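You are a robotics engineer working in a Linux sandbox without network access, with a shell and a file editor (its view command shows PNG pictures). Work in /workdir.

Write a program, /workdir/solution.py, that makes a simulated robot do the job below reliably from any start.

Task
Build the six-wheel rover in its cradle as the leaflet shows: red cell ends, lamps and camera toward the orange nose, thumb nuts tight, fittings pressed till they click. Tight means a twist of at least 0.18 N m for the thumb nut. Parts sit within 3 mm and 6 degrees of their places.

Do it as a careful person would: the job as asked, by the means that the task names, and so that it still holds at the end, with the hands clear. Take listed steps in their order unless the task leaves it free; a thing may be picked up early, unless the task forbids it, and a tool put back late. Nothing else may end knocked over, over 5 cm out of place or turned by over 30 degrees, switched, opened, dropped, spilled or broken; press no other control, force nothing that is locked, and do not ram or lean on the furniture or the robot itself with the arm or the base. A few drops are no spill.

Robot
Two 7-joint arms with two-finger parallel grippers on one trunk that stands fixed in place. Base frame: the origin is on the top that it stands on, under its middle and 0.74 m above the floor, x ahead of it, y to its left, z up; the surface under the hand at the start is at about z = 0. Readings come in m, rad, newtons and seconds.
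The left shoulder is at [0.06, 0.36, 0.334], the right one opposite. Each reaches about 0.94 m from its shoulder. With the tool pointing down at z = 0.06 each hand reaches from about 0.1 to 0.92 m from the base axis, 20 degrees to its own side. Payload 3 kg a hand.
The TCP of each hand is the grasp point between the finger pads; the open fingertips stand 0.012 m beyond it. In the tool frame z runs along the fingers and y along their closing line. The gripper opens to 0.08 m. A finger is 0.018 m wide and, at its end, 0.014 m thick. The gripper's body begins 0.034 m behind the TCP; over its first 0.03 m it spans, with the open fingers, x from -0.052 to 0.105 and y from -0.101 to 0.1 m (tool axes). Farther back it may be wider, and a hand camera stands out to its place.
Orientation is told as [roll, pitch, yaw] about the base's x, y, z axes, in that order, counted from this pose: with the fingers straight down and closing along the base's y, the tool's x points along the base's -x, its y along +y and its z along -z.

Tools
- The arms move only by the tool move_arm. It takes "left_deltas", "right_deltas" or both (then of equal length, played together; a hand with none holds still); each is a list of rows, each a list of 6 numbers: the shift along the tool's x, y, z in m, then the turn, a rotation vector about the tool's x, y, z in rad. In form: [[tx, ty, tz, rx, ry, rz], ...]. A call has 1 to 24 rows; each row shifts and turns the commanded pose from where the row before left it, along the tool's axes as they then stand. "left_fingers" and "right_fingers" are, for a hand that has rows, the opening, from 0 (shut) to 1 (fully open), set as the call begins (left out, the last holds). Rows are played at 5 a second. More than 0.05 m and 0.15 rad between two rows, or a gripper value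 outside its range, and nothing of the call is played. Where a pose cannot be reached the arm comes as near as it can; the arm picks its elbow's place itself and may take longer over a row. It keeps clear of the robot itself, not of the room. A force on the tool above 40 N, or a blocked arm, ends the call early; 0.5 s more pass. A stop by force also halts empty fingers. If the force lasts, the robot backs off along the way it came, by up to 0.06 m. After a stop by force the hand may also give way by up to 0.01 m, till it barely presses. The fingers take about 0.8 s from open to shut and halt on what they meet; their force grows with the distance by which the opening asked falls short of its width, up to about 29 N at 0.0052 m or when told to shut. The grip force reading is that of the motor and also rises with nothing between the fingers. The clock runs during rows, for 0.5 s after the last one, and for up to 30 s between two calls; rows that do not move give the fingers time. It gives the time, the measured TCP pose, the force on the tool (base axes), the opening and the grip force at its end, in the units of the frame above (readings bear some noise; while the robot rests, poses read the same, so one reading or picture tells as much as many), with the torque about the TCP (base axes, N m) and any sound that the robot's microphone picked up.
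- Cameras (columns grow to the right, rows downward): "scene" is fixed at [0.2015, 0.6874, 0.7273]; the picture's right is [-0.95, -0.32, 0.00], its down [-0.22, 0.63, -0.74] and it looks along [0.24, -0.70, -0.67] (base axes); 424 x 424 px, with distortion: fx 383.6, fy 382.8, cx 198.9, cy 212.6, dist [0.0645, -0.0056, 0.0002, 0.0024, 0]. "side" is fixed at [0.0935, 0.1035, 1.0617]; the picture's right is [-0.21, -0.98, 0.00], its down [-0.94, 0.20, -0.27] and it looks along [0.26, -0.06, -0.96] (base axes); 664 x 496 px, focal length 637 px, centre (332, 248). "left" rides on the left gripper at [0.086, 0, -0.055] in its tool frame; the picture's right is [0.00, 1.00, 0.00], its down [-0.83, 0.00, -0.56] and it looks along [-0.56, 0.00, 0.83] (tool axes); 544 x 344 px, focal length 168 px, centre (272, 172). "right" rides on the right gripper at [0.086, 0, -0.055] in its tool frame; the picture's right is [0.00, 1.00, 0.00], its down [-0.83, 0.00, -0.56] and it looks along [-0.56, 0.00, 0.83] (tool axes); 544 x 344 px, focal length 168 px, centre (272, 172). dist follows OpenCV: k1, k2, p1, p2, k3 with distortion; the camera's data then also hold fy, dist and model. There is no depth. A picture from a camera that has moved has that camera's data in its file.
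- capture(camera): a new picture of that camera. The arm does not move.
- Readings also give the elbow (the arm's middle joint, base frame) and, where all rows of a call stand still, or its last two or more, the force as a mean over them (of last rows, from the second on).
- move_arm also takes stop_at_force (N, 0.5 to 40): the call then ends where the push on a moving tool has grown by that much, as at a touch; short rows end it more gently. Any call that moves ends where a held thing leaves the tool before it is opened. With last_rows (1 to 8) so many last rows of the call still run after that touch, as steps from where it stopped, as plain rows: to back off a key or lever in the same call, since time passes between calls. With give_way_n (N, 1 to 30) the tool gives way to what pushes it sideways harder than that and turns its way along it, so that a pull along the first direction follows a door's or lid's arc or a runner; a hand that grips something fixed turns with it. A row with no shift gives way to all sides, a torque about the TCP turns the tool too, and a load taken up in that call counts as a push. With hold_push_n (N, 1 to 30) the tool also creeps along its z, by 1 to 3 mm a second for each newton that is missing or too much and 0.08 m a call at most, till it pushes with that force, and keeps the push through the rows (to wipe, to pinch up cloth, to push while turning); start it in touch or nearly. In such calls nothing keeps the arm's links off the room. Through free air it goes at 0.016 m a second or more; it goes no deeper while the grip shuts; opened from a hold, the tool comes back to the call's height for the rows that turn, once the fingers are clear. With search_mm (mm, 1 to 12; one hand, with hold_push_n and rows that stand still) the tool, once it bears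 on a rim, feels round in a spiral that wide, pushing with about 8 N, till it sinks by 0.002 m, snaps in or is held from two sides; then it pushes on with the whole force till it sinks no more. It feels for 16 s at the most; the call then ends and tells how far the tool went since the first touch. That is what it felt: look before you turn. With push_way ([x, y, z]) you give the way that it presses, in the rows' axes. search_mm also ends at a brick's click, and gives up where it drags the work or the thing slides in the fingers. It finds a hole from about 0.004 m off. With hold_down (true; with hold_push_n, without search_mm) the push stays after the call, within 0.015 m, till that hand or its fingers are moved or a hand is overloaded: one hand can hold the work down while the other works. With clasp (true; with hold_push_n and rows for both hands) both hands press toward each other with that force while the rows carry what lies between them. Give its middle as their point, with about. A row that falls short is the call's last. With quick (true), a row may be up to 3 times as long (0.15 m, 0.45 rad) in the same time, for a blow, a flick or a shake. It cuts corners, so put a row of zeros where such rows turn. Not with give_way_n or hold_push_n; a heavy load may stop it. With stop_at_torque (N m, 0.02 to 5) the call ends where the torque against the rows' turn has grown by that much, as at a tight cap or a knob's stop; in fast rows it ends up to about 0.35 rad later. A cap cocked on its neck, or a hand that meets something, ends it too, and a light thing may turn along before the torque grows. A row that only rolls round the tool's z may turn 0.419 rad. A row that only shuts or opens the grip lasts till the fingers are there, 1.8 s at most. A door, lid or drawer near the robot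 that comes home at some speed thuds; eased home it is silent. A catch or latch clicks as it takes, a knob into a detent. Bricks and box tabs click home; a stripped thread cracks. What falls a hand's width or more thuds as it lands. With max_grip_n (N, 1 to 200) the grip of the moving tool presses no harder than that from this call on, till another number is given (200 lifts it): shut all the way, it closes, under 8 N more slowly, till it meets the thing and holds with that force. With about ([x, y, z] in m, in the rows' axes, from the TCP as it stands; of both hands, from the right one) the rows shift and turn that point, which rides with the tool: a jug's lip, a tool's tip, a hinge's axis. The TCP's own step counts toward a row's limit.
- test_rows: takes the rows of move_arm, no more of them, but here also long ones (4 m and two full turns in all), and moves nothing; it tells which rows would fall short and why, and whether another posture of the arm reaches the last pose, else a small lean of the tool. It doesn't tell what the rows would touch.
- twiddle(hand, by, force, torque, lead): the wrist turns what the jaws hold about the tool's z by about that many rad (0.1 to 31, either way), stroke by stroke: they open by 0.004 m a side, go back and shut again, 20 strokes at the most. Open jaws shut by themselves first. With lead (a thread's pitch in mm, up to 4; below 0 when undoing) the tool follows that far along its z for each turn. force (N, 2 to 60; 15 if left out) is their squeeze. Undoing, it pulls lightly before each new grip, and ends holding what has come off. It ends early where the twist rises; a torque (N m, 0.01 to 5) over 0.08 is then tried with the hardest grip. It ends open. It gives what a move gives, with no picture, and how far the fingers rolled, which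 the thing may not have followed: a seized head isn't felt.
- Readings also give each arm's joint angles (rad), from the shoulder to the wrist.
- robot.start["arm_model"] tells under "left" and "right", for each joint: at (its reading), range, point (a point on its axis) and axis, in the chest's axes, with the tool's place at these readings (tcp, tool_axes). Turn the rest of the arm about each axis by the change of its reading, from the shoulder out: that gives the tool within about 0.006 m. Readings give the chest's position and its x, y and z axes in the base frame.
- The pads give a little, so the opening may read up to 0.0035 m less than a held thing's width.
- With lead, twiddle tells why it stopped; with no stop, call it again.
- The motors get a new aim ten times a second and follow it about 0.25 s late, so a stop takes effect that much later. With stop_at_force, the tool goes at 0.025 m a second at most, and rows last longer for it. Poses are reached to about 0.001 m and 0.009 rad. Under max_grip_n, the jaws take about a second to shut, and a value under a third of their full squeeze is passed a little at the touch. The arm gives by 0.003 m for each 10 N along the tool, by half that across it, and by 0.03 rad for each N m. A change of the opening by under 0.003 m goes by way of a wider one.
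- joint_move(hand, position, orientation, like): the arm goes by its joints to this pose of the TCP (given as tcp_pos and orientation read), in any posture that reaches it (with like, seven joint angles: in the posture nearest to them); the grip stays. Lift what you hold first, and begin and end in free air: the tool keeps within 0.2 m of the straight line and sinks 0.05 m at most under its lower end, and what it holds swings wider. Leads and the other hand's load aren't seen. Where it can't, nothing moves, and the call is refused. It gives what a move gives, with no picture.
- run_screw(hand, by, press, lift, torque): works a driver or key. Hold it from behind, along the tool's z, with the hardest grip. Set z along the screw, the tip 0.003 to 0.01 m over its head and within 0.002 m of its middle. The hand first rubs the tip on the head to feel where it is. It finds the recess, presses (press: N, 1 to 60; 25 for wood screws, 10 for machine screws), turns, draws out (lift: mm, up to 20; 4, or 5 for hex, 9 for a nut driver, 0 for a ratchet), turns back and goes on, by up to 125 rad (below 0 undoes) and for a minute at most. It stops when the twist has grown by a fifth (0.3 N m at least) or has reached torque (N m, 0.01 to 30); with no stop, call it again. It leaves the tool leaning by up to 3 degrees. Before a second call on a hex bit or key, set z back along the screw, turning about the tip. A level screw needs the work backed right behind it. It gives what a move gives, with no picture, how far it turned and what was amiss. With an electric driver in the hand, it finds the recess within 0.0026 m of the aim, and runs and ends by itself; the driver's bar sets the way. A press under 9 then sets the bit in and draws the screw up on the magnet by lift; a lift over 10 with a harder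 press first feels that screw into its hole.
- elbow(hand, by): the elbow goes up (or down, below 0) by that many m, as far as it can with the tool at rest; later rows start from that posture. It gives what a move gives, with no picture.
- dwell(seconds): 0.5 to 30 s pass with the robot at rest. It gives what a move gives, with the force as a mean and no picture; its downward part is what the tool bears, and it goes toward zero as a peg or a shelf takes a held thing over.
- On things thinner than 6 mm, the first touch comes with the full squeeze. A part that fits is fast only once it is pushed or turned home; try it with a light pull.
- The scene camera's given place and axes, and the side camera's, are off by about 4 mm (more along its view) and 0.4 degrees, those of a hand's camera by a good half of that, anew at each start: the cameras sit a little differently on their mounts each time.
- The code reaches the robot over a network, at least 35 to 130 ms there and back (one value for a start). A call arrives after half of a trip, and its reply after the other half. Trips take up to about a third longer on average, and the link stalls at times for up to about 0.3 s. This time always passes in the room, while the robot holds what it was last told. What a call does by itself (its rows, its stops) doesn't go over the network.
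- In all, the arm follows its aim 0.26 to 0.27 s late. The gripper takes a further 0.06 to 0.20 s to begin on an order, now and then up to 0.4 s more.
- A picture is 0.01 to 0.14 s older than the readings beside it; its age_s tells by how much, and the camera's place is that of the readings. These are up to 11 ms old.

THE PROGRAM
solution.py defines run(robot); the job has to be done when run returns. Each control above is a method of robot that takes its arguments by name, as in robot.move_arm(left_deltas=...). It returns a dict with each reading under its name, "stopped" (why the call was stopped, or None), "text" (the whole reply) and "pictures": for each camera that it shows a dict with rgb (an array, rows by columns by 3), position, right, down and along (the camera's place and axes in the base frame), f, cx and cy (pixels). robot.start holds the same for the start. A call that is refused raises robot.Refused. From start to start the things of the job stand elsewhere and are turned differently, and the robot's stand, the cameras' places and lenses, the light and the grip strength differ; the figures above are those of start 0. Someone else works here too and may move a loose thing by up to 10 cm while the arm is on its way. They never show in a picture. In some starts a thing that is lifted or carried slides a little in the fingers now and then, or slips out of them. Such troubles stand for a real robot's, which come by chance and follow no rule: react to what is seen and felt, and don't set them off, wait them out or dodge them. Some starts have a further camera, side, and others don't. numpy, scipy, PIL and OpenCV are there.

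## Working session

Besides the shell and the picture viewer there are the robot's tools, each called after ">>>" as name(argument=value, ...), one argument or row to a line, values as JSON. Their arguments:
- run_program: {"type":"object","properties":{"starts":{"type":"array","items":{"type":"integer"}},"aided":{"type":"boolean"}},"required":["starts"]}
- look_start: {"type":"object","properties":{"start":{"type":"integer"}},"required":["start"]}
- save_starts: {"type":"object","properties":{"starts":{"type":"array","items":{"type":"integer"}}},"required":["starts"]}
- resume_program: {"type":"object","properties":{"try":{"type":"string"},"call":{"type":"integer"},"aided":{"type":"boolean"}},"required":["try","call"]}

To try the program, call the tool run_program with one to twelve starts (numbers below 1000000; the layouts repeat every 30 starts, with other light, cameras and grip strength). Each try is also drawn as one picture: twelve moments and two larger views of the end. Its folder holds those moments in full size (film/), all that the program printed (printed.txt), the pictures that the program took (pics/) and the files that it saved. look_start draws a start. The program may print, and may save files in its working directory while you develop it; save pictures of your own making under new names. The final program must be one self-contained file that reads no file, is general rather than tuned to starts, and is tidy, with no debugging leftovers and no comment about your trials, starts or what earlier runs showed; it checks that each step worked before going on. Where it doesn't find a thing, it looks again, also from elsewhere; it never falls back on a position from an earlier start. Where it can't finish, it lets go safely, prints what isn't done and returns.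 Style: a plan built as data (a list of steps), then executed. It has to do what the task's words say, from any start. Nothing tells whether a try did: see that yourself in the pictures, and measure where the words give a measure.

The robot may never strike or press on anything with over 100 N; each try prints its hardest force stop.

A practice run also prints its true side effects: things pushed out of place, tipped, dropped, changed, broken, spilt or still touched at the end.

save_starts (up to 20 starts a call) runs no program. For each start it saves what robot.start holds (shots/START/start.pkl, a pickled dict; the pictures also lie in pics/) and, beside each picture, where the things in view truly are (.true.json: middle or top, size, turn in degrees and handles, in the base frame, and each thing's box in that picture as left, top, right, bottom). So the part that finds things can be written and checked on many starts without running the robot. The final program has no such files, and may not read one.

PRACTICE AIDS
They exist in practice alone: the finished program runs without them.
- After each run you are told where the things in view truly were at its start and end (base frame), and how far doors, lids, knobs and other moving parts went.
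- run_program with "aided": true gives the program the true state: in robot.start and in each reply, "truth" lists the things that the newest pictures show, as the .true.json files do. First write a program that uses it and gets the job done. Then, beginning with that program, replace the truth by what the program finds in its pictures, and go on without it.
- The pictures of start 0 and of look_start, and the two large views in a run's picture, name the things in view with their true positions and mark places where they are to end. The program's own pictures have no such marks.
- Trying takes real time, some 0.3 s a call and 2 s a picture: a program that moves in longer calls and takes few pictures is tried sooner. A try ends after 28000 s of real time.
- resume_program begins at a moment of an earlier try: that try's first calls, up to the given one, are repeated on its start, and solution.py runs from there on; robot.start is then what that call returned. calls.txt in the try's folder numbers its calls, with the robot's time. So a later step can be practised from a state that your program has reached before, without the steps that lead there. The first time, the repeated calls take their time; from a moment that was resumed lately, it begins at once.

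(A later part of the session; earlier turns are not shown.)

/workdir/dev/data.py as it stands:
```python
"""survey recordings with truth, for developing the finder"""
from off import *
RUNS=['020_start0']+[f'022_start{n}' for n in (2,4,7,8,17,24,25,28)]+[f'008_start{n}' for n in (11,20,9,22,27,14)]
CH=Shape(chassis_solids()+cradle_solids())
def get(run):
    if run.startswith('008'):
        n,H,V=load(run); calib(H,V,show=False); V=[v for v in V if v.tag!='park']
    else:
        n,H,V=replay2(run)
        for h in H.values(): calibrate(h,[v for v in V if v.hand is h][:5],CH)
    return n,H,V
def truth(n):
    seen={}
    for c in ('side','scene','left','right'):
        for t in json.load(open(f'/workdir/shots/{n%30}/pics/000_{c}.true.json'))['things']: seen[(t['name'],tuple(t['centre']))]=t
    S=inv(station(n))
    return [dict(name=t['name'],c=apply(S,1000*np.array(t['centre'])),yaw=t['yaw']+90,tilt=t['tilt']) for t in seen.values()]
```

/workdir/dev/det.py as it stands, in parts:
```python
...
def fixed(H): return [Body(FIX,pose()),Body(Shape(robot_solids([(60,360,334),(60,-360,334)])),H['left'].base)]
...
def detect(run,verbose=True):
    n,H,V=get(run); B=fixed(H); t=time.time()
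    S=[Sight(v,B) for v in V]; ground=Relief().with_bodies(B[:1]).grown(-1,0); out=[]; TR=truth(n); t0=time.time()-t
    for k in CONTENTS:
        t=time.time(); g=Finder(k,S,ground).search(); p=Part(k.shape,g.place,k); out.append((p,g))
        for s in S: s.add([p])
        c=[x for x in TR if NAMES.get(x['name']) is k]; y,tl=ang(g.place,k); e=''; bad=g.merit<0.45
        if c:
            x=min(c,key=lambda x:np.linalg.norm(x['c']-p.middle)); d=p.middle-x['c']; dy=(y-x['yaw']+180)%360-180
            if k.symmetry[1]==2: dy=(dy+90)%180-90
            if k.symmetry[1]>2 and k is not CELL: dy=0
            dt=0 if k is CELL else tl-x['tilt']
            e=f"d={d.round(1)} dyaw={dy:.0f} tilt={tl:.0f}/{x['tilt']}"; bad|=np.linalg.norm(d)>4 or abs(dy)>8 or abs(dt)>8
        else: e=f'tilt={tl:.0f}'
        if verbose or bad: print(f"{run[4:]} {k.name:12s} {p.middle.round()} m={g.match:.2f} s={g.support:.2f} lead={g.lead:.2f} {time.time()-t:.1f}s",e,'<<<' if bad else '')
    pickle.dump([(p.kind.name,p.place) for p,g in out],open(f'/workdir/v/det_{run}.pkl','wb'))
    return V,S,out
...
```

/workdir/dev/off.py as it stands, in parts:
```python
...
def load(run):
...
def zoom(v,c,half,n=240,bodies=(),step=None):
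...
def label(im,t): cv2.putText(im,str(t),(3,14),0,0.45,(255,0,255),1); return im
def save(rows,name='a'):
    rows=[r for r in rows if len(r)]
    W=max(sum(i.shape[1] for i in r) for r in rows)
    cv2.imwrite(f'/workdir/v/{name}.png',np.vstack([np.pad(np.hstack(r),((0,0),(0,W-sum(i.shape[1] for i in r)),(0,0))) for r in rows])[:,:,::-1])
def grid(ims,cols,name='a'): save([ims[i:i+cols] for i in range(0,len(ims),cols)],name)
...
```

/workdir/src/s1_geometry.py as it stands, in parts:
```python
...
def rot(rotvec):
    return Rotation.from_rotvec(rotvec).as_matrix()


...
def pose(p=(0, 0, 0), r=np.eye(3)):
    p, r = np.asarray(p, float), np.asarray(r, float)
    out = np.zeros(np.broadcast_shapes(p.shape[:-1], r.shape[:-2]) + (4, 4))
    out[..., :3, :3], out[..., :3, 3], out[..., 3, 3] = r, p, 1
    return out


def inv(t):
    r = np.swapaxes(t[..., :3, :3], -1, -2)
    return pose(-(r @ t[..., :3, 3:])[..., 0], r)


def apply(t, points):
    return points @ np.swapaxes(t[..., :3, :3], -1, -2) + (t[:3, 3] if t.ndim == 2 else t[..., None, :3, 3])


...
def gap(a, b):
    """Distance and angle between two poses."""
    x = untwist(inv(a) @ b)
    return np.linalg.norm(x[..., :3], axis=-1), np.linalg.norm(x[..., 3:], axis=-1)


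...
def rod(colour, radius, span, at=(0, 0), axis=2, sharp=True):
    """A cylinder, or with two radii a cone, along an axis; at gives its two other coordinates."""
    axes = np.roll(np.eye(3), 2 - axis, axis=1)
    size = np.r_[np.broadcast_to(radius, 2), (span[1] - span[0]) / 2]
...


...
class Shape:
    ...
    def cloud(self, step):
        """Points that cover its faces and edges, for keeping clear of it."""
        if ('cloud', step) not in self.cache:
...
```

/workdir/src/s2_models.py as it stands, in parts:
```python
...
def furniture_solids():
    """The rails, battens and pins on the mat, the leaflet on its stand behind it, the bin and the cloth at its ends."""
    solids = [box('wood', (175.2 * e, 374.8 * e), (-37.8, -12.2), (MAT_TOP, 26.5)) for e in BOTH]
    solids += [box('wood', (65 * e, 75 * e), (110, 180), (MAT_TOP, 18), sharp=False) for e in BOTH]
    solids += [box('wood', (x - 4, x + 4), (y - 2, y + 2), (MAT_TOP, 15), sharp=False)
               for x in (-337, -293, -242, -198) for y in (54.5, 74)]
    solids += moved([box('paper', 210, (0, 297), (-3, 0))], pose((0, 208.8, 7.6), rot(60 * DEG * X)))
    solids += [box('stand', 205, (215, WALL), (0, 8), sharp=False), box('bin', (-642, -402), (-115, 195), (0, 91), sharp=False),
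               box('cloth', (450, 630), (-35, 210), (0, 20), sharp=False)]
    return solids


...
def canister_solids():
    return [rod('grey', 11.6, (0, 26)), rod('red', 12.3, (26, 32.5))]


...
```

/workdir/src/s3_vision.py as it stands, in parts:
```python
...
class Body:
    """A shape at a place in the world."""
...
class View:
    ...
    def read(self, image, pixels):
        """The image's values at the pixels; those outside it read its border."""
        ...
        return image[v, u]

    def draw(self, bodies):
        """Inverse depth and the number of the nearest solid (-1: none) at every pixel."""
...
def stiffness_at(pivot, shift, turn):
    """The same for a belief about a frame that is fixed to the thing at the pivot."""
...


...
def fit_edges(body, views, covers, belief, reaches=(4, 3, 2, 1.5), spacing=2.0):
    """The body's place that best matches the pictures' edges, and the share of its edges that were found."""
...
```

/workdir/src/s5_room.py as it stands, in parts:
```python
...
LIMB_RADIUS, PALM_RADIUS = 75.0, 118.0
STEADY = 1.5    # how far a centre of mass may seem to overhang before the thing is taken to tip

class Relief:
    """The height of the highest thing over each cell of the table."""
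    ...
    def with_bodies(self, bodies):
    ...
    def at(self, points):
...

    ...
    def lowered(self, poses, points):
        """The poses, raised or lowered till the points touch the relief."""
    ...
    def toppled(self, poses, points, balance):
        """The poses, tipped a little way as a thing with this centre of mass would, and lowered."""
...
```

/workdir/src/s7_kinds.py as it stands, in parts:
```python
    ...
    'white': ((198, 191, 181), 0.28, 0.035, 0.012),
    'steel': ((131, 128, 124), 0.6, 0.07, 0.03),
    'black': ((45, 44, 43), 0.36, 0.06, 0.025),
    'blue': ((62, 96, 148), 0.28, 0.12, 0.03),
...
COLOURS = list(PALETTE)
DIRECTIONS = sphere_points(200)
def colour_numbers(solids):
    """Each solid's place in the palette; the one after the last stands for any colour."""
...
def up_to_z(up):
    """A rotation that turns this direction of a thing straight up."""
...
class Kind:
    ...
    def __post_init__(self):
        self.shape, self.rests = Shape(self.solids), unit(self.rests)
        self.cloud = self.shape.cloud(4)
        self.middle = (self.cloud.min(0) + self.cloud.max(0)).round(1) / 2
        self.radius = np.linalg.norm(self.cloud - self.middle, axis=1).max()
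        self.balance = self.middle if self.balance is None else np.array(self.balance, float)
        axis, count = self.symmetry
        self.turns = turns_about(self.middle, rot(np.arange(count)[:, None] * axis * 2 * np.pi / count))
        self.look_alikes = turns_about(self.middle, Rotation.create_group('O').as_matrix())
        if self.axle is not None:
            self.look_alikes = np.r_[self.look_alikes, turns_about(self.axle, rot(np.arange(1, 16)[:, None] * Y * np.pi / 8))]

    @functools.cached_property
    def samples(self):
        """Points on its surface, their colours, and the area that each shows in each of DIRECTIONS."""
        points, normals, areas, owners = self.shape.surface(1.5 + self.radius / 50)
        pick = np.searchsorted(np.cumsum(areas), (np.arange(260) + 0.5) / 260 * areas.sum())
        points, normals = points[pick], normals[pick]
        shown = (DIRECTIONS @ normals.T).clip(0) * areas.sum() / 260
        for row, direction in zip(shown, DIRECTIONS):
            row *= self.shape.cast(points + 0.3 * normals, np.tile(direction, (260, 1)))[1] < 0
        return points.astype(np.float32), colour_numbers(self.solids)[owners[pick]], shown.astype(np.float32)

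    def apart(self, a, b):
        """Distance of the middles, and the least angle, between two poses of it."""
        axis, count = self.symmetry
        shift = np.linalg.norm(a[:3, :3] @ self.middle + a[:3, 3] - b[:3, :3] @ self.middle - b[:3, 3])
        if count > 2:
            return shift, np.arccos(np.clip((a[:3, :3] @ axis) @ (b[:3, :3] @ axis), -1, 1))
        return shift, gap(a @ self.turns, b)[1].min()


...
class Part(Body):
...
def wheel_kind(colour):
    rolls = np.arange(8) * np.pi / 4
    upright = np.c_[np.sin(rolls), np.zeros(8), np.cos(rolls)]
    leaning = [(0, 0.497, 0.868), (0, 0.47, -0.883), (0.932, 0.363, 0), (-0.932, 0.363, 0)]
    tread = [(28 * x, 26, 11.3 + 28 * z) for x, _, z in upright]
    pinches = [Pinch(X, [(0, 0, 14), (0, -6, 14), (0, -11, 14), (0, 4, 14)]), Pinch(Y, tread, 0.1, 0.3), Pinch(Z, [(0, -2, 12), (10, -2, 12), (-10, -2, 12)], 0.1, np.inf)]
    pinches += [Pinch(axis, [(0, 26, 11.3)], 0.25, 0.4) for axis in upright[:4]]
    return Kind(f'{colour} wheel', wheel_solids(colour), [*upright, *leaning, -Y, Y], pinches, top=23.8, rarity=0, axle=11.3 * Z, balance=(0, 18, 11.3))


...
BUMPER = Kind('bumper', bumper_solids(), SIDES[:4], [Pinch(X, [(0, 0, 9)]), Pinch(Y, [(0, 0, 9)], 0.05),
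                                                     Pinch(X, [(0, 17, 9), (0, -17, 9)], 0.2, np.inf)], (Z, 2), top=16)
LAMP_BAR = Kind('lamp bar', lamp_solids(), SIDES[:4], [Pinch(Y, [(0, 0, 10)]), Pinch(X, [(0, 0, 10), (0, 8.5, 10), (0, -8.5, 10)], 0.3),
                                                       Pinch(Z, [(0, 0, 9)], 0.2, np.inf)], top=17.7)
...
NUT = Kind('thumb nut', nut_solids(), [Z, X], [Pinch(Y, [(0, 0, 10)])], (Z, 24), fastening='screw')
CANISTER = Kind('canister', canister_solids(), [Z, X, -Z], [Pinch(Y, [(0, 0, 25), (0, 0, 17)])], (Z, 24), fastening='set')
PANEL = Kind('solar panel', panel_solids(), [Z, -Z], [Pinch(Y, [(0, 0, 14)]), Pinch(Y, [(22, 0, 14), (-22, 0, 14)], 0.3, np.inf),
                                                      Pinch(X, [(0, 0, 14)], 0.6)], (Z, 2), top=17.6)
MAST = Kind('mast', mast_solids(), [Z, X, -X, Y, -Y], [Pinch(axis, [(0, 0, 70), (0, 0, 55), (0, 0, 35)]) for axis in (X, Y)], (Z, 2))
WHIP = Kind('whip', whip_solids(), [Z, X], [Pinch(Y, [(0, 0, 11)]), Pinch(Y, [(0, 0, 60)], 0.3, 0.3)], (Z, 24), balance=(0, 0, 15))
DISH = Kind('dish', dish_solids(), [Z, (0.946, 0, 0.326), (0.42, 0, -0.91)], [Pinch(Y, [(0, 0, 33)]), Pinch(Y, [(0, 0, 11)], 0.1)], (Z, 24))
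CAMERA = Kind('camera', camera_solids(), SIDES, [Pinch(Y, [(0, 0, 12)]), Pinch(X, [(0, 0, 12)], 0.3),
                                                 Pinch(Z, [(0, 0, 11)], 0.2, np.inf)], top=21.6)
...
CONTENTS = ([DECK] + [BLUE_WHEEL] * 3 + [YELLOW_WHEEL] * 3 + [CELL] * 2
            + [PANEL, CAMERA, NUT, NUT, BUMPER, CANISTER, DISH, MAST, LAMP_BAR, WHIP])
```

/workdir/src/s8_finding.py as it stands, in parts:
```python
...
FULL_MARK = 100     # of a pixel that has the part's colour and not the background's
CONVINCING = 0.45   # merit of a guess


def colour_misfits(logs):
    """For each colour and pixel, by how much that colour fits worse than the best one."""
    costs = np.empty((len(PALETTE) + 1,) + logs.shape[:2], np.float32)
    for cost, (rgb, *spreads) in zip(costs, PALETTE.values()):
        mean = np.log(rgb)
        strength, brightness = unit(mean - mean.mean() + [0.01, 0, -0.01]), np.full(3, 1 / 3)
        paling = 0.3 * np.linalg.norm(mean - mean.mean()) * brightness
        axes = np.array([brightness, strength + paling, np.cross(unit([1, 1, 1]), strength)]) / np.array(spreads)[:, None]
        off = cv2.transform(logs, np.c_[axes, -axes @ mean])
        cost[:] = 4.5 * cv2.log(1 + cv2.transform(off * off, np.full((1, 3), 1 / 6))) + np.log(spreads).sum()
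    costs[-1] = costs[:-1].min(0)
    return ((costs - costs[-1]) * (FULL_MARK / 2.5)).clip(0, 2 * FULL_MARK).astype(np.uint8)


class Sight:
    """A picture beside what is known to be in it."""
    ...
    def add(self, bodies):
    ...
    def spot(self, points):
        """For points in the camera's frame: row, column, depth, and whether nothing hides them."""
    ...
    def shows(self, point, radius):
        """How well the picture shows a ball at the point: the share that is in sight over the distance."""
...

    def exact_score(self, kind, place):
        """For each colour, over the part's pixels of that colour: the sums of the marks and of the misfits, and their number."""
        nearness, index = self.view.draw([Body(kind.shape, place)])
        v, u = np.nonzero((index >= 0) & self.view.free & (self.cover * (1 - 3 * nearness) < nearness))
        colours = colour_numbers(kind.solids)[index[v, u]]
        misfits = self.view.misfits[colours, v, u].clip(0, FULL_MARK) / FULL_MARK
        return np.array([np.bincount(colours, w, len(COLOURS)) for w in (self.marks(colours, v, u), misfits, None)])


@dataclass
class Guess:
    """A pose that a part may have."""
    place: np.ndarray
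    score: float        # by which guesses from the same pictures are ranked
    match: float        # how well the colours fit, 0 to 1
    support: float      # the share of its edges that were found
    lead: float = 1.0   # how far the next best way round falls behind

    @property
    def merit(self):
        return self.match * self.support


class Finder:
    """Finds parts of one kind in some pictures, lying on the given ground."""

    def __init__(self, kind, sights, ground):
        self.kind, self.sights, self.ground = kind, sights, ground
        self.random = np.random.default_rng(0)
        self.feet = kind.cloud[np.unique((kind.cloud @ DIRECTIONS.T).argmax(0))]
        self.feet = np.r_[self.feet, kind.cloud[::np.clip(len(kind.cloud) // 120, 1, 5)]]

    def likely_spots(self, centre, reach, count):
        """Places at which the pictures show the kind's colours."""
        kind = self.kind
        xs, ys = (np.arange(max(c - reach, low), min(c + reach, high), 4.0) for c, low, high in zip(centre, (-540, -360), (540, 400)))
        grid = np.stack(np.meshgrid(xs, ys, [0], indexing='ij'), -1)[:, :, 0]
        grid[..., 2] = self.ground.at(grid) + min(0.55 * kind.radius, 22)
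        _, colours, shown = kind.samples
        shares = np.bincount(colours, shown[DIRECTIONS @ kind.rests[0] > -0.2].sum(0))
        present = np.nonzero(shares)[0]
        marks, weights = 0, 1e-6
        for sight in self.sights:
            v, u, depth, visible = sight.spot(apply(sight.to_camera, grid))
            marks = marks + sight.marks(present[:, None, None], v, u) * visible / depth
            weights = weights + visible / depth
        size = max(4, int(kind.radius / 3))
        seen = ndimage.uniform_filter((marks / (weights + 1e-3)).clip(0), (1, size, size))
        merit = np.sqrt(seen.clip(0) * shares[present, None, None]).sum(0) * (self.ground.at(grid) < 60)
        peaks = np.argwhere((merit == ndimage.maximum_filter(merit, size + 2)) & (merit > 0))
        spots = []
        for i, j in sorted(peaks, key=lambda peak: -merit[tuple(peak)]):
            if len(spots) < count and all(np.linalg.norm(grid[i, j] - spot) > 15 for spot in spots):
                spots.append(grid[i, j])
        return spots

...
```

```bash
cd /workdir/src; export OMP_NUM_THREADS=1 OPENBLAS_NUM_THREADS=1; python3 - <<'E'
s=open('s8_finding.py').read()
old=s[s.index("        grid[..., 2] = self.ground.at(grid) + min"):s.index("        peaks = np.argwhere")]
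new='''        grid[..., 2] = self.ground.at(grid)
        _, colours, shown = kind.samples
        shares = np.bincount(colours, shown[DIRECTIONS @ kind.rests[0] > -0.2].sum(0))
        present, size, seen = np.nonzero(shares)[0], max(4, int(kind.radius / 3)), 0
        for height in (8, 20, 32):
            marks, weights = 0, 1e-3
            for sight in self.sights:
                v, u, depth, visible = sight.spot(apply(sight.to_camera, grid + height * Z))
                marks = marks + sight.marks(present[:, None, None], v, u).clip(-0.4) * visible / depth
                weights = weights + visible / depth
            seen = np.maximum(seen, ndimage.uniform_filter((marks / weights).clip(0), (1, size, size)))
        merit = (seen ** 0.5 * shares[present, None, None] ** 0.3).sum(0) * (grid[..., 2] < 60)
        grid[..., 2] += min(0.55 * kind.radius, 22)
'''
s=s.replace(old,new)
open('s8_finding.py','w').write(s)
E
cd ../dev; cat > all.sh <<'E'
export OMP_NUM_THREADS=1 OPENBLAS_NUM_THREADS=1; cd /workdir/dev
python3 det.py q 020_start0 022_start2 022_start4 022_start7 022_start8 022_start17 022_start24 022_start25 > ../v/o1.txt 2>&1 &
python3 det.py q 022_start28 008_start11 008_start20 008_start9 008_start22 008_start27 008_start14 > ../v/o2.txt 2>&1; wait; cat ../v/o1.txt ../v/o2.txt
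E
sed -i "s/bad=g.merit<0.45/bad=g.merit<0.3/" det.py; time sh all.sh
```

```text
start0 blue wheel   [196.  51.  35.] m=0.97 s=0.31 lead=0.11 2.3s d=[ 1.   1.5 -3.8] dyaw=163 tilt=146/9 <<<
start0 solar panel  [377. 164.  20.] m=0.32 s=0.40 lead=1.00 1.6s tilt=29 <<<
start2 blue wheel   [247. -84.  36.] m=0.91 s=0.38 lead=0.31 2.6s d=[-0.5  0.6 -3.2] dyaw=-167 tilt=131/9 <<<
start2 yellow wheel [ -99. -116.   39.] m=0.92 s=0.58 lead=0.00 1.9s d=[ 0.   0.2 -0.4] dyaw=1 tilt=40/9 <<<
start2 camera       [ 110. -122.   21.] m=1.00 s=0.52 lead=0.06 1.5s d=[1.3 1.8 0.3] dyaw=2 tilt=25/0 <<<
start4 blue wheel   [360. 216.  26.] m=0.91 s=0.55 lead=0.27 1.8s d=[ 0.3  0.1 -0.5] dyaw=129 tilt=102/20 <<<
start4 yellow wheel [-257. -105.   34.] m=0.89 s=0.35 lead=0.01 2.4s d=[ 3.3  3.7 -4.7] dyaw=2 tilt=32/9 <<<
start4 yellow wheel [ 22. -93.  35.] m=0.68 s=0.33 lead=0.01 2.4s d=[ 4.5  7.  -3.7] dyaw=-42 tilt=77/9 <<<
start4 solar panel  [386. 151.  16.] m=0.48 s=0.54 lead=1.00 2.0s tilt=17 <<<
start4 thumb nut    [-347.  203.    7.] m=0.74 s=0.48 lead=0.13 1.5s d=[ 0.7 -0.4 -4.9] dyaw=0 tilt=1/54 <<<
start4 mast         [254. 215.  11.] m=0.93 s=0.43 lead=0.12 1.7s d=[ 73.6  65.3 -44.1] dyaw=84 tilt=95/0 <<<
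start4 lamp bar     [-573. -156.   11.] m=1.00 s=0.56 lead=0.00 1.4s d=[-825.2 -369.     1.9] dyaw=-70 tilt=90/0 <<<
start7 blue wheel   [240.  57.  39.] m=1.00 s=0.56 lead=0.12 1.8s d=[ 1.1 -0.2 -0.4] dyaw=-180 tilt=176/9 <<<
start7 yellow wheel [-170. -112.   38.] m=0.97 s=0.50 lead=0.05 2.4s d=[ 0.8 -0.  -0.5] dyaw=179 tilt=160/9 <<<
start7 yellow wheel [-314. -111.   35.] m=0.90 s=0.49 lead=0.39 2.4s d=[ 1.9  3.2 -3.5] dyaw=-138 tilt=106/9 <<<
start7 yellow wheel [-314.   48.   36.] m=0.82 s=0.50 lead=0.09 2.3s d=[ 2.5  1.7 -3.5] dyaw=-133 tilt=104/9 <<<
start7 solar panel  [377. 176.  21.] m=0.42 s=0.59 lead=1.00 2.0s tilt=21 <<<
start7 canister     [176.  47.  27.] m=0.39 s=0.76 lead=0.94 1.7s d=[ 0.2 -0.2 -0.5] dyaw=0 tilt=1/0 <<<
start8 yellow wheel [-251. -163.   25.] m=0.99 s=0.70 lead=0.14 2.0s d=[-0.4  0.   0. ] dyaw=179 tilt=90/90 <<<
start8 yellow wheel [-272.   21.   35.] m=0.79 s=0.44 lead=0.12 2.5s d=[ 1.2  1.3 -3.6] dyaw=139 tilt=107/9 <<<
start17 blue wheel   [-343. -182.   23.] m=0.93 s=0.70 lead=0.01 1.6s d=[-543.6  -11.3    0.1] dyaw=171 tilt=150/150 <<<
start17 yellow wheel [-277.  146.   36.] m=0.88 s=0.43 lead=0.18 2.3s d=[-0.8 -1.4 -3.1] dyaw=-155 tilt=115/9 <<<
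start17 yellow wheel [380. 222.  23.] m=0.12 s=0.63 lead=0.64 2.2s d=[583.5 259.1 -16.4] dyaw=-147 tilt=29/0 <<<
start24 blue wheel   [263.  71.  36.] m=1.00 s=0.40 lead=0.00 2.3s d=[-0.9  1.1 -3.1] dyaw=-156 tilt=115/9 <<<
start24 blue wheel   [-249.  228.   22.] m=0.42 s=0.68 lead=0.08 2.3s d=[-341.2  403.1   -0.6] dyaw=-134 tilt=30/30 <<<
start24 yellow wheel [-333.  -69.   38.] m=0.77 s=0.51 lead=0.01 2.4s d=[ 2.6  8.6 -0.7] dyaw=-176 tilt=168/9 <<<
start24 yellow wheel [-342.  -71.   35.] m=0.00 s=0.44 lead=0.17 2.4s d=[-6.1  7.  -3.7] dyaw=107 tilt=145/9 <<<
start25 blue wheel   [223.  31.  36.] m=0.99 s=0.41 lead=0.05 3.0s d=[-1.7 -1.  -3.4] dyaw=-153 tilt=115/9 <<<
start25 blue wheel   [ 231. -122.   29.] m=0.72 s=0.31 lead=0.04 2.9s d=[-10.2   3.6 -10.1] dyaw=-33 tilt=46/9 <<<
start25 yellow wheel [ -71. -115.   36.] m=0.86 s=0.40 lead=0.15 3.1s d=[ 3.7  1.7 -3.1] dyaw=-157 tilt=119/9 <<<
start25 thumb nut    [-351.  206.    7.] m=0.73 s=0.64 lead=0.05 1.3s d=[ 0.   2.4 -2. ] dyaw=0 tilt=0/27 <<<
start25 canister     [ 222. -106.   22.] m=0.34 s=0.18 lead=0.94 1.9s d=[-184.4 -292.8    5.1] dyaw=0 tilt=88/0 <<<
start28 blue wheel   [220.  21.  39.] m=1.00 s=0.57 lead=0.38 1.8s d=[-0.3  0.8 -0.4] dyaw=179 tilt=160/0 <<<
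start28 blue wheel   [377. -51.  38.] m=0.76 s=0.45 lead=0.13 2.4s d=[-5.3  5.8 -0.9] dyaw=-168 tilt=172/0 <<<
start28 bumper       [210.  16.  18.] m=0.97 s=0.57 lead=0.13 1.6s d=[552.3 139.6   0.2] dyaw=45 tilt=179/0 <<<
start28 canister     [418.  36.  16.] m=0.00 s=0.81 lead=3.65 1.8s d=[ 0.4 -0.6 -0.7] dyaw=0 tilt=0/0 <<<
start11 yellow wheel [-216. -114.   33.] m=0.87 s=0.35 lead=0.02 2.4s d=[10.1  3.  -5.8] dyaw=-45 tilt=77/0 <<<
start20 blue wheel   [-325. -116.   33.] m=0.71 s=0.44 lead=0.17 2.1s d=[-515.3  -46.8   -6.3] dyaw=117 tilt=149/0 <<<
start20 yellow wheel [356.  13.  32.] m=0.39 s=0.31 lead=0.32 2.2s d=[559.2  49.8  -6.9] dyaw=-107 tilt=29/0 <<<
start20 canister     [-308.  -87.   22.] m=0.19 s=0.13 lead=4.11 1.5s d=[-371.3   76.6   10.1] dyaw=0 tilt=88/89 <<<
start9 blue wheel   [ 222. -118.   38.] m=0.92 s=0.62 lead=0.64 2.1s d=[ 1.   0.6 -0.8] dyaw=-0 tilt=28/9 <<<
start9 blue wheel   [297. 108.  36.] m=0.96 s=0.49 lead=0.07 1.8s d=[-3.2 -2.8 -3. ] dyaw=169 tilt=130/9 <<<
start9 yellow wheel [-219. -124.   30.] m=0.41 s=0.36 lead=0.66 2.2s d=[ 2.4  4.3 -8.5] dyaw=-92 tilt=100/9 <<<
start9 camera       [ 149. -149.   15.] m=0.46 s=0.83 lead=0.57 1.8s d=[ 0.2 -0.2  2.6] dyaw=-144 tilt=89/90 <<<
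start22 blue wheel   [ 299. -113.   34.] m=0.86 s=0.43 lead=0.23 1.8s d=[-1.5  0.6 -5.3] dyaw=1 tilt=26/9 <<<
start22 yellow wheel [-316. -110.   38.] m=0.93 s=0.63 lead=0.74 1.7s d=[-2.1  0.2 -0.8] dyaw=180 tilt=172/9 <<<
start22 thumb nut    [-256.  191.   16.] m=0.93 s=0.42 lead=0.02 1.2s d=[-1.5 -1.  -0.9] dyaw=0 tilt=146/0 <<<
start22 canister     [150. 177.  22.] m=0.00 s=0.48 lead=0.15 1.6s d=[  9.8 329.   10. ] dyaw=0 tilt=89/89 <<<
start27 blue wheel   [355. -80.  36.] m=0.96 s=0.42 lead=0.20 2.1s d=[ 0.5  2.3 -3.2] dyaw=-163 tilt=131/9 <<<
start27 yellow wheel [-297.  166.   36.] m=0.95 s=0.50 lead=0.03 1.7s d=[-0.1 -0.8 -3.2] dyaw=5 tilt=19/9 <<<
start27 yellow wheel [-335.   22.   35.] m=0.85 s=0.48 lead=0.12 2.3s d=[ 5.6  0.8 -3.5] dyaw=-19 tilt=61/9 <<<
start14 blue wheel   [  76. -172.   26.] m=1.00 s=0.78 lead=0.01 1.6s d=[ 1.8 -1.4  0.1] dyaw=-179 tilt=131/47 <<<
start14 blue wheel   [200. -92.  36.] m=0.95 s=0.42 lead=0.18 2.4s d=[-1.7 -0.2 -2.9] dyaw=153 tilt=119/9 <<<
start14 blue wheel   [ -90. -101.   35.] m=0.89 s=0.38 lead=0.02 2.2s d=[-164.2   70.2    8.6] dyaw=2 tilt=34/47 <<<
start14 yellow wheel [-324.  -68.   35.] m=0.96 s=0.61 lead=0.17 2.1s d=[-0.6 -0.2 -0.8] dyaw=160 tilt=147/33 <<<
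start14 yellow wheel [-223.  -81.   36.] m=0.94 s=0.42 lead=0.04 2.4s d=[-4.9 -4.  -3.1] dyaw=163 tilt=131/9 <<<
start14 yellow wheel [ 276. -114.   35.] m=0.53 s=0.46 lead=0.17 2.3s d=[367.4  -7.4  -3.6] dyaw=66 tilt=65/9 <<<
start14 canister     [418.  77.  16.] m=0.14 s=0.77 lead=2.72 1.6s d=[-0.  -0.2 -0.6] dyaw=0 tilt=1/0 <<<
start14 lamp bar     [374. 224.  11.] m=1.00 s=0.53 lead=0.01 1.3s d=[ 3.9  1.7 -2.9] dyaw=-178 tilt=38/11 <<<
real	4m22.583s
user	7m56.414s
sys	0m0.694s
```

```bash
cd /workdir/src; export OMP_NUM_THREADS=1 OPENBLAS_NUM_THREADS=1; python3 - <<'E'
s=open('s7_kinds.py').read()
s=s.replace("    'steel': ((131, 128, 124), 0.6, 0.07, 0.03),\n","    'tin': ((102, 98, 97), 0.22, 0.065, 0.016),\n")
s=s.replace("balance=(0, 18, 11.3)","balance=(0, 24, 11.3)")
s=s.replace("[PANEL, CAMERA, NUT, NUT, BUMPER, CANISTER, DISH, MAST, LAMP_BAR, WHIP]","[PANEL, CAMERA, NUT, NUT, DISH, LAMP_BAR, MAST, BUMPER, CANISTER, WHIP]")
s=s.replace("""    def apart(self, a, b):""","""    @functools.cached_property
    def shares(self):
        \"\"\"How much of it shows in each colour.\"\"\"
        _, colours, shown = self.samples
        areas = np.bincount(colours, shown[DIRECTIONS @ self.rests[0] > -0.2].sum(0), len(COLOURS) + 1)[:-1]
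        return areas / areas.sum()

    def apart(self, a, b):""")
open('s7_kinds.py','w').write(s)
s=open('s2_models.py').read()
s=s.replace("rod('grey', 11.6, (0, 26))","rod('tin', 11.6, (0, 26))")
open('s2_models.py','w').write(s)

s=open('s8_finding.py').read()
s=s.replace("+ np.log(spreads).sum()","+ 0.6 * np.log(spreads).sum()")
s=s[:s.index("    def exact_score")]+'''    def exact_score(self, kind, place):
        """For each colour, over the part's pixels of that colour: their number and the sums of their marks, of the
        marks above 0 and of the misfits; then the same two first for the pixels round it, taken as its main colour."""
        nearness, index = self.view.draw([Body(kind.shape, place)])
        inside = (index >= 0) & self.view.free & (self.cover * (1 - 3 * nearness) < nearness)
        v, u = np.nonzero(inside)
        colours = colour_numbers(kind.solids)[index[v, u]]
        marks, misfits = self.marks(colours, v, u), self.view.misfits[colours, v, u].clip(0, FULL_MARK) / FULL_MARK
        rows = [np.bincount(colours, w, len(COLOURS) + 1) for w in (None, marks, marks.clip(0), misfits)]
        grown = [cv2.dilate((index >= 0).view(np.uint8), np.ones((n, n), np.uint8)) for n in (3, 9)]
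        around = self.marks(kind.shares.argmax(), *np.nonzero((grown[1] > grown[0]) & self.view.free)).clip(0)
        return np.array(rows), np.array([len(around), around.sum()])


@dataclass
class Guess:
    """A pose that a part may have."""
    kind: Kind
    place: np.ndarray
    score: float        # by which guesses from the same pictures are ranked
    match: float        # how well the colours fit, 0 to 1
    support: float      # the share of its edges that were found
    lead: float = 1.0   # how far the next best way round falls behind

    @property
    def merit(self):
        return self.match * self.support


class Finder:
    """Finds parts in some pictures, lying on the given ground."""

    def __init__(self, sights, ground):
        self.sights, self.ground, self.random = sights, ground, np.random.default_rng(0)

    def likely_spots(self, kind, low, high, count):
        """Places between two corners at which the pictures show the kind's colours."""
        grid = np.stack(np.meshgrid(*(np.arange(a, b, 4.0) for a, b in zip(low, high)), [0], indexing='ij'), -1)[:, :, 0]
        grid[..., 2] = self.ground.at(grid)
        present, size, seen = np.nonzero(kind.shares)[0], max(4, int(kind.radius / 3)), 0
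        for height in (8, 20, 32):
            marks, weights = 0, 1e-3
            for sight in self.sights:
                v, u, depth, visible = sight.spot(apply(sight.to_camera, grid + height * Z))
                marks = marks + sight.marks(present[:, None, None], v, u).clip(-0.4) * visible / depth
                weights = weights + visible / depth
            seen = np.maximum(seen, ndimage.uniform_filter((marks / weights).clip(0), (1, size, size)))
        merit = (seen ** 0.5 * kind.shares[present, None, None] ** 0.3).sum(0) * (grid[..., 2] < 60)
        grid[..., 2] += min(0.55 * kind.radius, 22)
        spots = []
        for i, j in sorted(np.argwhere((merit == ndimage.maximum_filter(merit, size + 2)) & (merit > 0)), key=lambda ij: -merit[tuple(ij)]):
            if len(spots) < count and all(np.linalg.norm(grid[i, j] - spot) > 15 for spot in spots):
                spots.append(grid[i, j])
        return spots

    def sights_of(self, point, radius, count=5):
        ranked = sorted(((sight.shows(point, radius), k) for k, sight in enumerate(self.sights)), reverse=True)
        return [self.sights[k] for quality, k in ranked[:count] if quality > 0]

    def climb(self, kind, poses, sights, shift, turn, rounds, keep):
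        """The best of the poses, each bettered by random steps that grow smaller, and their scores."""
        def judge(candidates):
            candidates = self.ground.lowered(candidates, kind.feet)
            marks, area = sum(sight.score(kind, candidates) for sight in sights)
            return candidates, marks - kind.oddness(candidates) * area

        poses, scores = judge(poses)
        turn = turn * min(1, 45 / kind.radius)
        for k in range(rounds):
            best = np.argsort(-scores)[:max(3, round(keep * 0.8 ** k))]
            poses, scores, n = poses[best], scores[best], len(best) * 14
            steps = self.random.normal(size=(n, 6)) * (self.random.random((n, 6)) < (0.7, 0.7, 0, 0.35, 0.35, 0.6)) * 0.78 ** k
            parents = np.repeat(poses, 14, 0)
            middles = parents[:, :3, :3] @ kind.middle + parents[:, :3, 3]
            children, marks = judge(pose(middles + steps[:, :3] * shift, rot(steps[:, 3:] * turn)) @ pose(-middles) @ parents)
            fittest = marks.reshape(-1, 14).argmax(1) + 14 * np.arange(len(best))
            better = marks[fittest] > scores
            poses[better], scores[better] = children[fittest[better]], marks[fittest[better]]
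        return poses[np.argsort(-scores)], np.sort(scores)[::-1]

    def rough(self, kind, spot, sights):
        """Good poses near the spot, of all ways to lie, and their scores."""
        ways = [rot(Z * yaw) @ up_to_z(up) for up in kind.rests for yaw in np.arange(24) * np.pi / 12]
        ways = np.resize(ways, (max(2 * len(ways), 450), 3, 3))
        ways = np.r_[ways, Rotation.random(100, self.random).as_matrix()]
        middles = spot + self.random.normal(size=(len(ways), 3)) * 0.25 * kind.radius
        return self.climb(kind, pose(middles - ways @ kind.middle, ways), sights, 0.15 * kind.radius, 0.2, 9, 24)

    def judged(self, kind, place, sights, support, doubt=0.0):
        (areas, marks, gains, misfits), (around, spill) = (sum(column) for column in zip(*(s.exact_score(kind, place) for s in sights)))
        area = max(areas.sum(), 1)
        worst = (misfits / (areas + 0.05 * area)).max()
        match = np.clip([1.3 - 1.3 * worst, 5 * gains.sum() / area, 1.3 - 1.5 * spill / max(around, 1)], 0, 1).prod()
        return Guess(kind, place, marks.sum() + (0.3 * support - kind.oddness(place) - doubt) * area, match, support)

    def polish(self, kind, place, sights):
        """The guess that the edges in the pictures make of a pose that is nearly right."""
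        def fitted(start, lift, lean, reaches):
            lowest = kind.feet[np.argsort(kind.feet @ start[2, :3])[:4]].mean(0)
            belief = stiffness_at(inv(start) @ pose(apply(start, lowest)), (6, 6, lift), (lean, lean, 8))
            return fit_edges(Body(kind.shape, start), [s.view for s in sights], [s.cover for s in sights], belief, reaches)

        place, _ = fitted(self.ground.lowered(place[None], kind.feet)[0], 2, 8, (4, 3, 2))
        as_seen, at_rest = self.ground.lowered(place[None], kind.feet)[0], self.ground.toppled(place[None], kind.feet, kind.balance)[0]
        unsteady = gap(as_seen, at_rest)[1] > 0.08
        place, support = fitted(at_rest, 0.3, 2, (3, 2, 1.5, 1.5))
        guesses = [self.judged(kind, place, sights, support)]
        if unsteady:
            place, support = fitted(as_seen, 0.3, 8, (2, 1.5, 1.5))
            guesses.append(self.judged(kind, place, sights, support, doubt=0.03))
        return max(guesses, key=lambda guess: guess.score)

    def best_way_round(self, kind, poses, sights):
        """The best guess among the poses and the other ways round of the first of them."""
        finalists = []
        for place in self.climb(kind, np.r_[poses, poses[0] @ kind.look_alikes], sights, 2.0, 0.1, 5, 28)[0]:
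            if len(finalists) < 4 and all(kind.apart(place, other)[1] > 0.5 for other in finalists):
                finalists.append(place)
        guesses = sorted((self.polish(kind, place, sights) for place in finalists), key=lambda guess: -guess.score)
        best = guesses[0]
        rivals = [g.score for g in guesses if kind.apart(g.place, best.place)[1] > 0.5]
        best.lead = (best.score - max(rivals, default=0)) / max(abs(best.score), 1)
        return best

    def search(self, kind, low, high, others=(), count=6):
        """The best guess between two corners, or None.  Other kinds that share its colours may win its spot."""
        tries, best = [], None
        for spot in self.likely_spots(kind, low, high, count):
            sights = self.sights_of(spot, kind.radius)
            if sights:
                poses, scores = self.rough(kind, spot, sights)
                area = sum(sight.score(kind, poses[:1])[1, 0] for sight in sights)
                tries.append((scores[0] / (area + 100), scores[0], poses, sights))
        rivals = [k for k in dict.fromkeys(others) if k is not kind and np.minimum(k.shares, kind.shares).sum() > 0.2]
        for _, score, poses, sights in sorted(tries, key=lambda t: -t[0])[:3]:
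            guesses = [self.best_way_round(kind, poses, sights)]
            for rival in rivals:
                rival_poses, scores = self.rough(rival, apply(poses[0], kind.middle), sights)
                if scores[0] > 0.9 * score:
                    guesses.append(self.best_way_round(rival, rival_poses, sights))
            guess = max(guesses, key=lambda g: g.score)
            best = guess if best is None or guess.merit > best.merit else best
            if best.merit > CONVINCING:
                break
        return best
'''
s=s.replace("CONVINCING = 0.45   # merit of a guess\n","CONVINCING = 0.5    # merit of a guess\n")
open('s8_finding.py','w').write(s)
s=open('s7_kinds.py').read()
s=s.replace("""        self.balance = self.middle if""","""        outermost = self.cloud[np.unique((self.cloud @ DIRECTIONS.T).argmax(0))]
        self.feet = np.r_[outermost, self.cloud[::np.clip(len(self.cloud) // 120, 1, 5)]]
        self.balance = self.middle if""")
s=s.replace("""    def apart(self, a, b):""","""    def oddness(self, poses):
        return self.rarity * (poses[..., 2, :3] @ self.rests[0] < 0.75)

    def apart(self, a, b):""")
open('s7_kinds.py','w').write(s)
s=open('s5_room.py').read()
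s=s.replace("STEADY = 1.5 ","STEADY = 3.0 ")
open('s5_room.py','w').write(s)
s=open('../dev/det.py').read()
s=s.replace("""    for k in CONTENTS:
        t=time.time(); g=Finder(k,S,ground).search(); p=Part""","""    missing=list(CONTENTS); F=Finder(S,ground)
    while missing:
        t=time.time(); g=F.search(missing[0],(-460,-300),(460,340),missing); k=g.kind; missing.remove(k); p=Part""")
open('../dev/det.py','w').write(s)
E
cd ../dev; time sh all.sh
```

```text
start0 blue wheel   [  62. -159.   26.] m=1.00 s=0.64 lead=0.04 2.2s d=[-0.  -1.2 -0.2] dyaw=15 tilt=75/82 <<<
start0 thumb nut    [-296.  232.   14.] m=0.63 s=0.75 lead=4.92 1.7s d=[ 43.7 110.6  -3.2] dyaw=0 tilt=117/0 <<<
start4 thumb nut    [-349.  203.   10.] m=0.76 s=0.47 lead=0.05 1.4s d=[-0.5 -0.2 -1.8] dyaw=0 tilt=17/54 <<<
start4 whip         [-273.   16.   19.] m=0.77 s=0.31 lead=0.43 1.8s tilt=91 <<<
start8 yellow wheel [-251. -163.   25.] m=0.96 s=0.67 lead=0.05 1.9s d=[-0.3  0.2  0.1] dyaw=178 tilt=90/90 <<<
start17 yellow wheel [-342. -182.   24.] m=0.95 s=0.73 lead=0.01 2.5s d=[ 0.8 -0.2  0.8] dyaw=177 tilt=149/30 <<<
start24 bumper       [-340.  -53.   18.] m=1.00 s=0.46 lead=0.16 4.4s d=[-352.    86.     4.1] dyaw=14 tilt=179/18 <<<
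start24 whip         [-361.   76.   16.] m=0.43 s=0.48 lead=1.31 3.0s tilt=100 <<<
start24 blue wheel   [437.   3.  37.] m=0.71 s=0.36 lead=0.88 2.0s d=[-6.1 -0.1 14.1] dyaw=59 tilt=100/150 <<<
start25 thumb nut    [-351.  206.    9.] m=0.75 s=0.71 lead=0.05 0.9s d=[-0.3  1.5 -0.3] dyaw=0 tilt=9/27 <<<
start25 canister     [ 247. -114.   22.] m=0.65 s=0.67 lead=56.68 1.3s d=[-159.3 -300.7    5. ] dyaw=0 tilt=89/0 <<<
start28 thumb nut    [-252.   82.   19.] m=0.76 s=0.70 lead=0.03 1.2s d=[ 1.  -1.   1.8] dyaw=0 tilt=10/0 <<<
start28 canister     [158.  -2.  22.] m=0.38 s=0.43 lead=0.09 1.8s d=[-259.6  -38.5    5.2] dyaw=0 tilt=88/0 <<<
start20 canister     [157.  -2.  22.] m=0.27 s=0.39 lead=0.24 1.6s d=[ 94.  162.4  10.1] dyaw=0 tilt=88/89 <<<
start9 camera       [ 149. -149.   15.] m=0.66 s=0.80 lead=0.52 1.4s d=[ 0.  -0.2  2.6] dyaw=96 tilt=90/90 <<<
start22 canister     [ 322. -104.   22.] m=0.68 s=0.40 lead=0.10 1.3s d=[182.   47.7  10.1] dyaw=0 tilt=89/89 <<<
start27 blue wheel   [423.  -1.  23.] m=0.91 s=0.75 lead=0.13 2.3s d=[ 1.3 -0.4  0.1] dyaw=178 tilt=151/30 <<<
start14 canister     [-346.  -93.   22.] m=0.66 s=0.51 lead=0.23 1.3s d=[-764.  -170.     4.9] dyaw=0 tilt=88/0 <<<
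real	4m21.403s
user	8m0.163s
sys	0m0.768s
```

```bash
cd /workdir/dev; export OMP_NUM_THREADS=1 OPENBLAS_NUM_THREADS=1; cat > show.py <<'E'
"""show.py run:x:y ... : zooms with the detections drawn in"""
from det import *
K={k.name:k for k in CONTENTS}; rows=[]; cache={}
for a in sys.argv[1:]:
    run,x,y=a.split(':'); run=[r for r in RUNS if r.endswith('start'+run)][0]; c=np.array([float(x),float(y),18])
    if run not in cache:
        n,H,V=get(run); B=fixed(H); cache={run:(V,[Sight(v,B) for v in V])}
    V,S=cache[run]; P=[Part(K[nm].shape,T,K[nm]) for nm,T in pickle.load(open(f'/workdir/v/det_{run}.pkl','rb'))]
    P=[p for p in P if np.linalg.norm(p.middle-c)<90]; ss=Finder(S,None).sights_of(c,30,3)
    rows.append([label(zoom(ss[0].view,c,60,150),a)]+[zoom(s.view,c,60,150,P,2) for s in ss[:2]])
save([sum(rows[i:i+2],[]) for i in range(0,len(rows),2)])
E
python3 show.py 0:-296:225 0:-340:120 4:-273:16 4:-220:145 24:-340:-60 24:12:-139 24:-361:76 24:440:3 25:-351:206 9:149:-149
```

```text
(no output)
```

View /workdir/v/a.png

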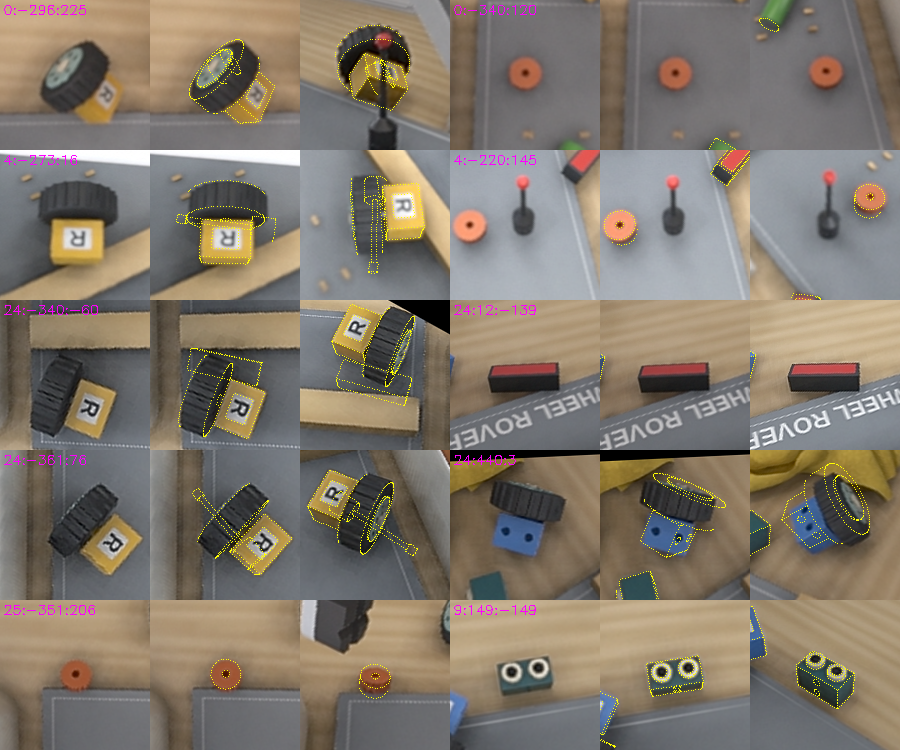

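```bash
cd /workdir/src; export OMP_NUM_THREADS=1 OPENBLAS_NUM_THREADS=1; python3 - <<'E'
s=open('s7_kinds.py').read()
s=s.replace("    'tin': ((102, 98, 97), 0.22, 0.065, 0.016),\n","")
open('s7_kinds.py','w').write(s)
s=open('s2_models.py').read()
s=s.replace("rod('tin', 11.6, (0, 26))","rod('steel', 11.6, (0, 26))").replace("(-35, 210), (0, 20), sharp","(-35, 210), (0, 2), sharp")
open('s2_models.py','w').write(s)
s=open('s8_finding.py').read()
old=s[s.index("    def exact_score"):s.index("@dataclass\nclass Guess")]
new='''    def tally(self, kind, place):
        """Sums over the pixels that the part would show in, most of them colour by colour."""
        nearness, index = self.view.draw([Body(kind.shape, place)])
        outline = (index >= 0) & self.view.free
        v, u = np.nonzero(outline & (self.cover * (1 - 3 * nearness) < nearness))
        colours = colour_numbers(kind.solids)[index[v, u]]
        marks, misfits = self.marks(colours, v, u), self.view.misfits[colours, v, u].clip(0, FULL_MARK) / FULL_MARK
        inner, outer = (cv2.dilate((index >= 0).view(np.uint8), np.ones((n, n), np.uint8)) for n in (3, 9))
        around = self.marks(kind.shares.argmax(), *np.nonzero((outer > inner) & self.view.free)).clip(0)
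        return dict(areas=np.bincount(colours, None, len(COLOURS) + 1), misfits=np.bincount(colours, misfits, len(COLOURS) + 1),
                    marks=marks.sum(), gains=marks.clip(0).sum(), outline=outline.sum(), around=len(around), spill=around.sum())


'''
s=s.replace(old,new)
old=s[s.index("    def judged"):s.index("    def polish")]
new='''    def judged(self, kind, place, sights, support, doubt=0.0):
        tallies = [sight.tally(kind, place) for sight in sights]
        sums = {key: sum(tally[key] for tally in tallies) for key in tallies[0]}
        area, main = max(sums['areas'].sum(), 1), kind.shares > 0.15
        tests = [1.3 - 1.3 * (sums['misfits'] / (sums['areas'] + 0.05 * area)).max(),   # each colour is the right one
                 0.5 + (3 * sums['areas'][:-1][main] / area / kind.shares[main]).min(),     # no main colour is turned away
                 5 * sums['gains'] / area,                                              # it explains something new
                 1.3 - 1.5 * sums['spill'] / max(sums['around'], 1),                    # its colour ends where it ends
                 2 * area / max(sums['outline'], 1)]                                    # it is not hidden
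        score = sums['marks'] + (0.3 * support - kind.oddness(place) - doubt) * area
        return Guess(kind, place, score, np.clip(tests, 0, 1).prod(), support)

'''
s=s.replace(old,new)
s=s.replace("(area + 100), scores[0]","(area + 300), scores[0]")
open('s8_finding.py','w').write(s)
s=open('../dev/det.py').read()
s=s.replace("""        for s in S: s.add([p])
""","""        for s in S: s.add([p])
        F.ground=Relief().with_bodies(B[:1]+[p for p,g in out]).grown(-1,0)
""")
open('../dev/det.py','w').write(s)
E
cd ../dev; time sh all.sh
```

```text
start4 thumb nut    [-349.  203.   11.] m=0.77 s=0.51 lead=0.22 1.4s d=[-0.5 -0.  -1.3] dyaw=0 tilt=21/54 <<<
start8 yellow wheel [-251. -163.   25.] m=1.00 s=0.72 lead=0.06 2.0s d=[-0.4  0.1  0.2] dyaw=-10 tilt=87/90 <<<
start8 thumb nut    [-204.   45.   18.] m=0.74 s=0.75 lead=0.05 1.1s d=[1.  0.9 1.3] dyaw=0 tilt=8/0 <<<
start25 thumb nut    [-351.  205.    9.] m=0.75 s=0.71 lead=0.06 1.1s d=[-0.1  1.4 -0.4] dyaw=0 tilt=10/27 <<<
start28 thumb nut    [-252.   82.   19.] m=0.76 s=0.71 lead=0.04 1.0s d=[ 1.  -0.9  1.7] dyaw=0 tilt=10/0 <<<
start20 canister     [  64. -168.   16.] m=0.41 s=0.41 lead=0.15 1.5s d=[ 0.7 -3.7  4. ] dyaw=0 tilt=105/89 <<<
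start9 camera       [ 149. -149.   15.] m=0.66 s=0.84 lead=0.53 1.2s d=[ 0.2 -0.3  2.5] dyaw=-83 tilt=90/90 <<<
start22 canister     [240. 320.  20.] m=0.32 s=0.70 lead=0.10 1.3s d=[ 99.6 472.3   7.8] dyaw=0 tilt=131/89 <<<
start27 blue wheel   [423.  -1.  23.] m=0.93 s=0.80 lead=0.16 1.9s d=[ 0.8 -0.3  0.1] dyaw=180 tilt=150/30 <<<
start14 blue wheel   [  76. -172.   26.] m=1.00 s=0.76 lead=0.05 1.9s d=[ 1.6 -1.2  0.3] dyaw=-177 tilt=131/47 <<<
real	4m4.042s
user	7m23.036s
sys	0m1.151s
```

```bash
cd /workdir/dev; export OMP_NUM_THREADS=1 OPENBLAS_NUM_THREADS=1; python3 show.py 20:64:-165 22:140:-152 22:240:320 4:-349:203 14:76:-172 27:423:-1
```

```text
(no output)
```

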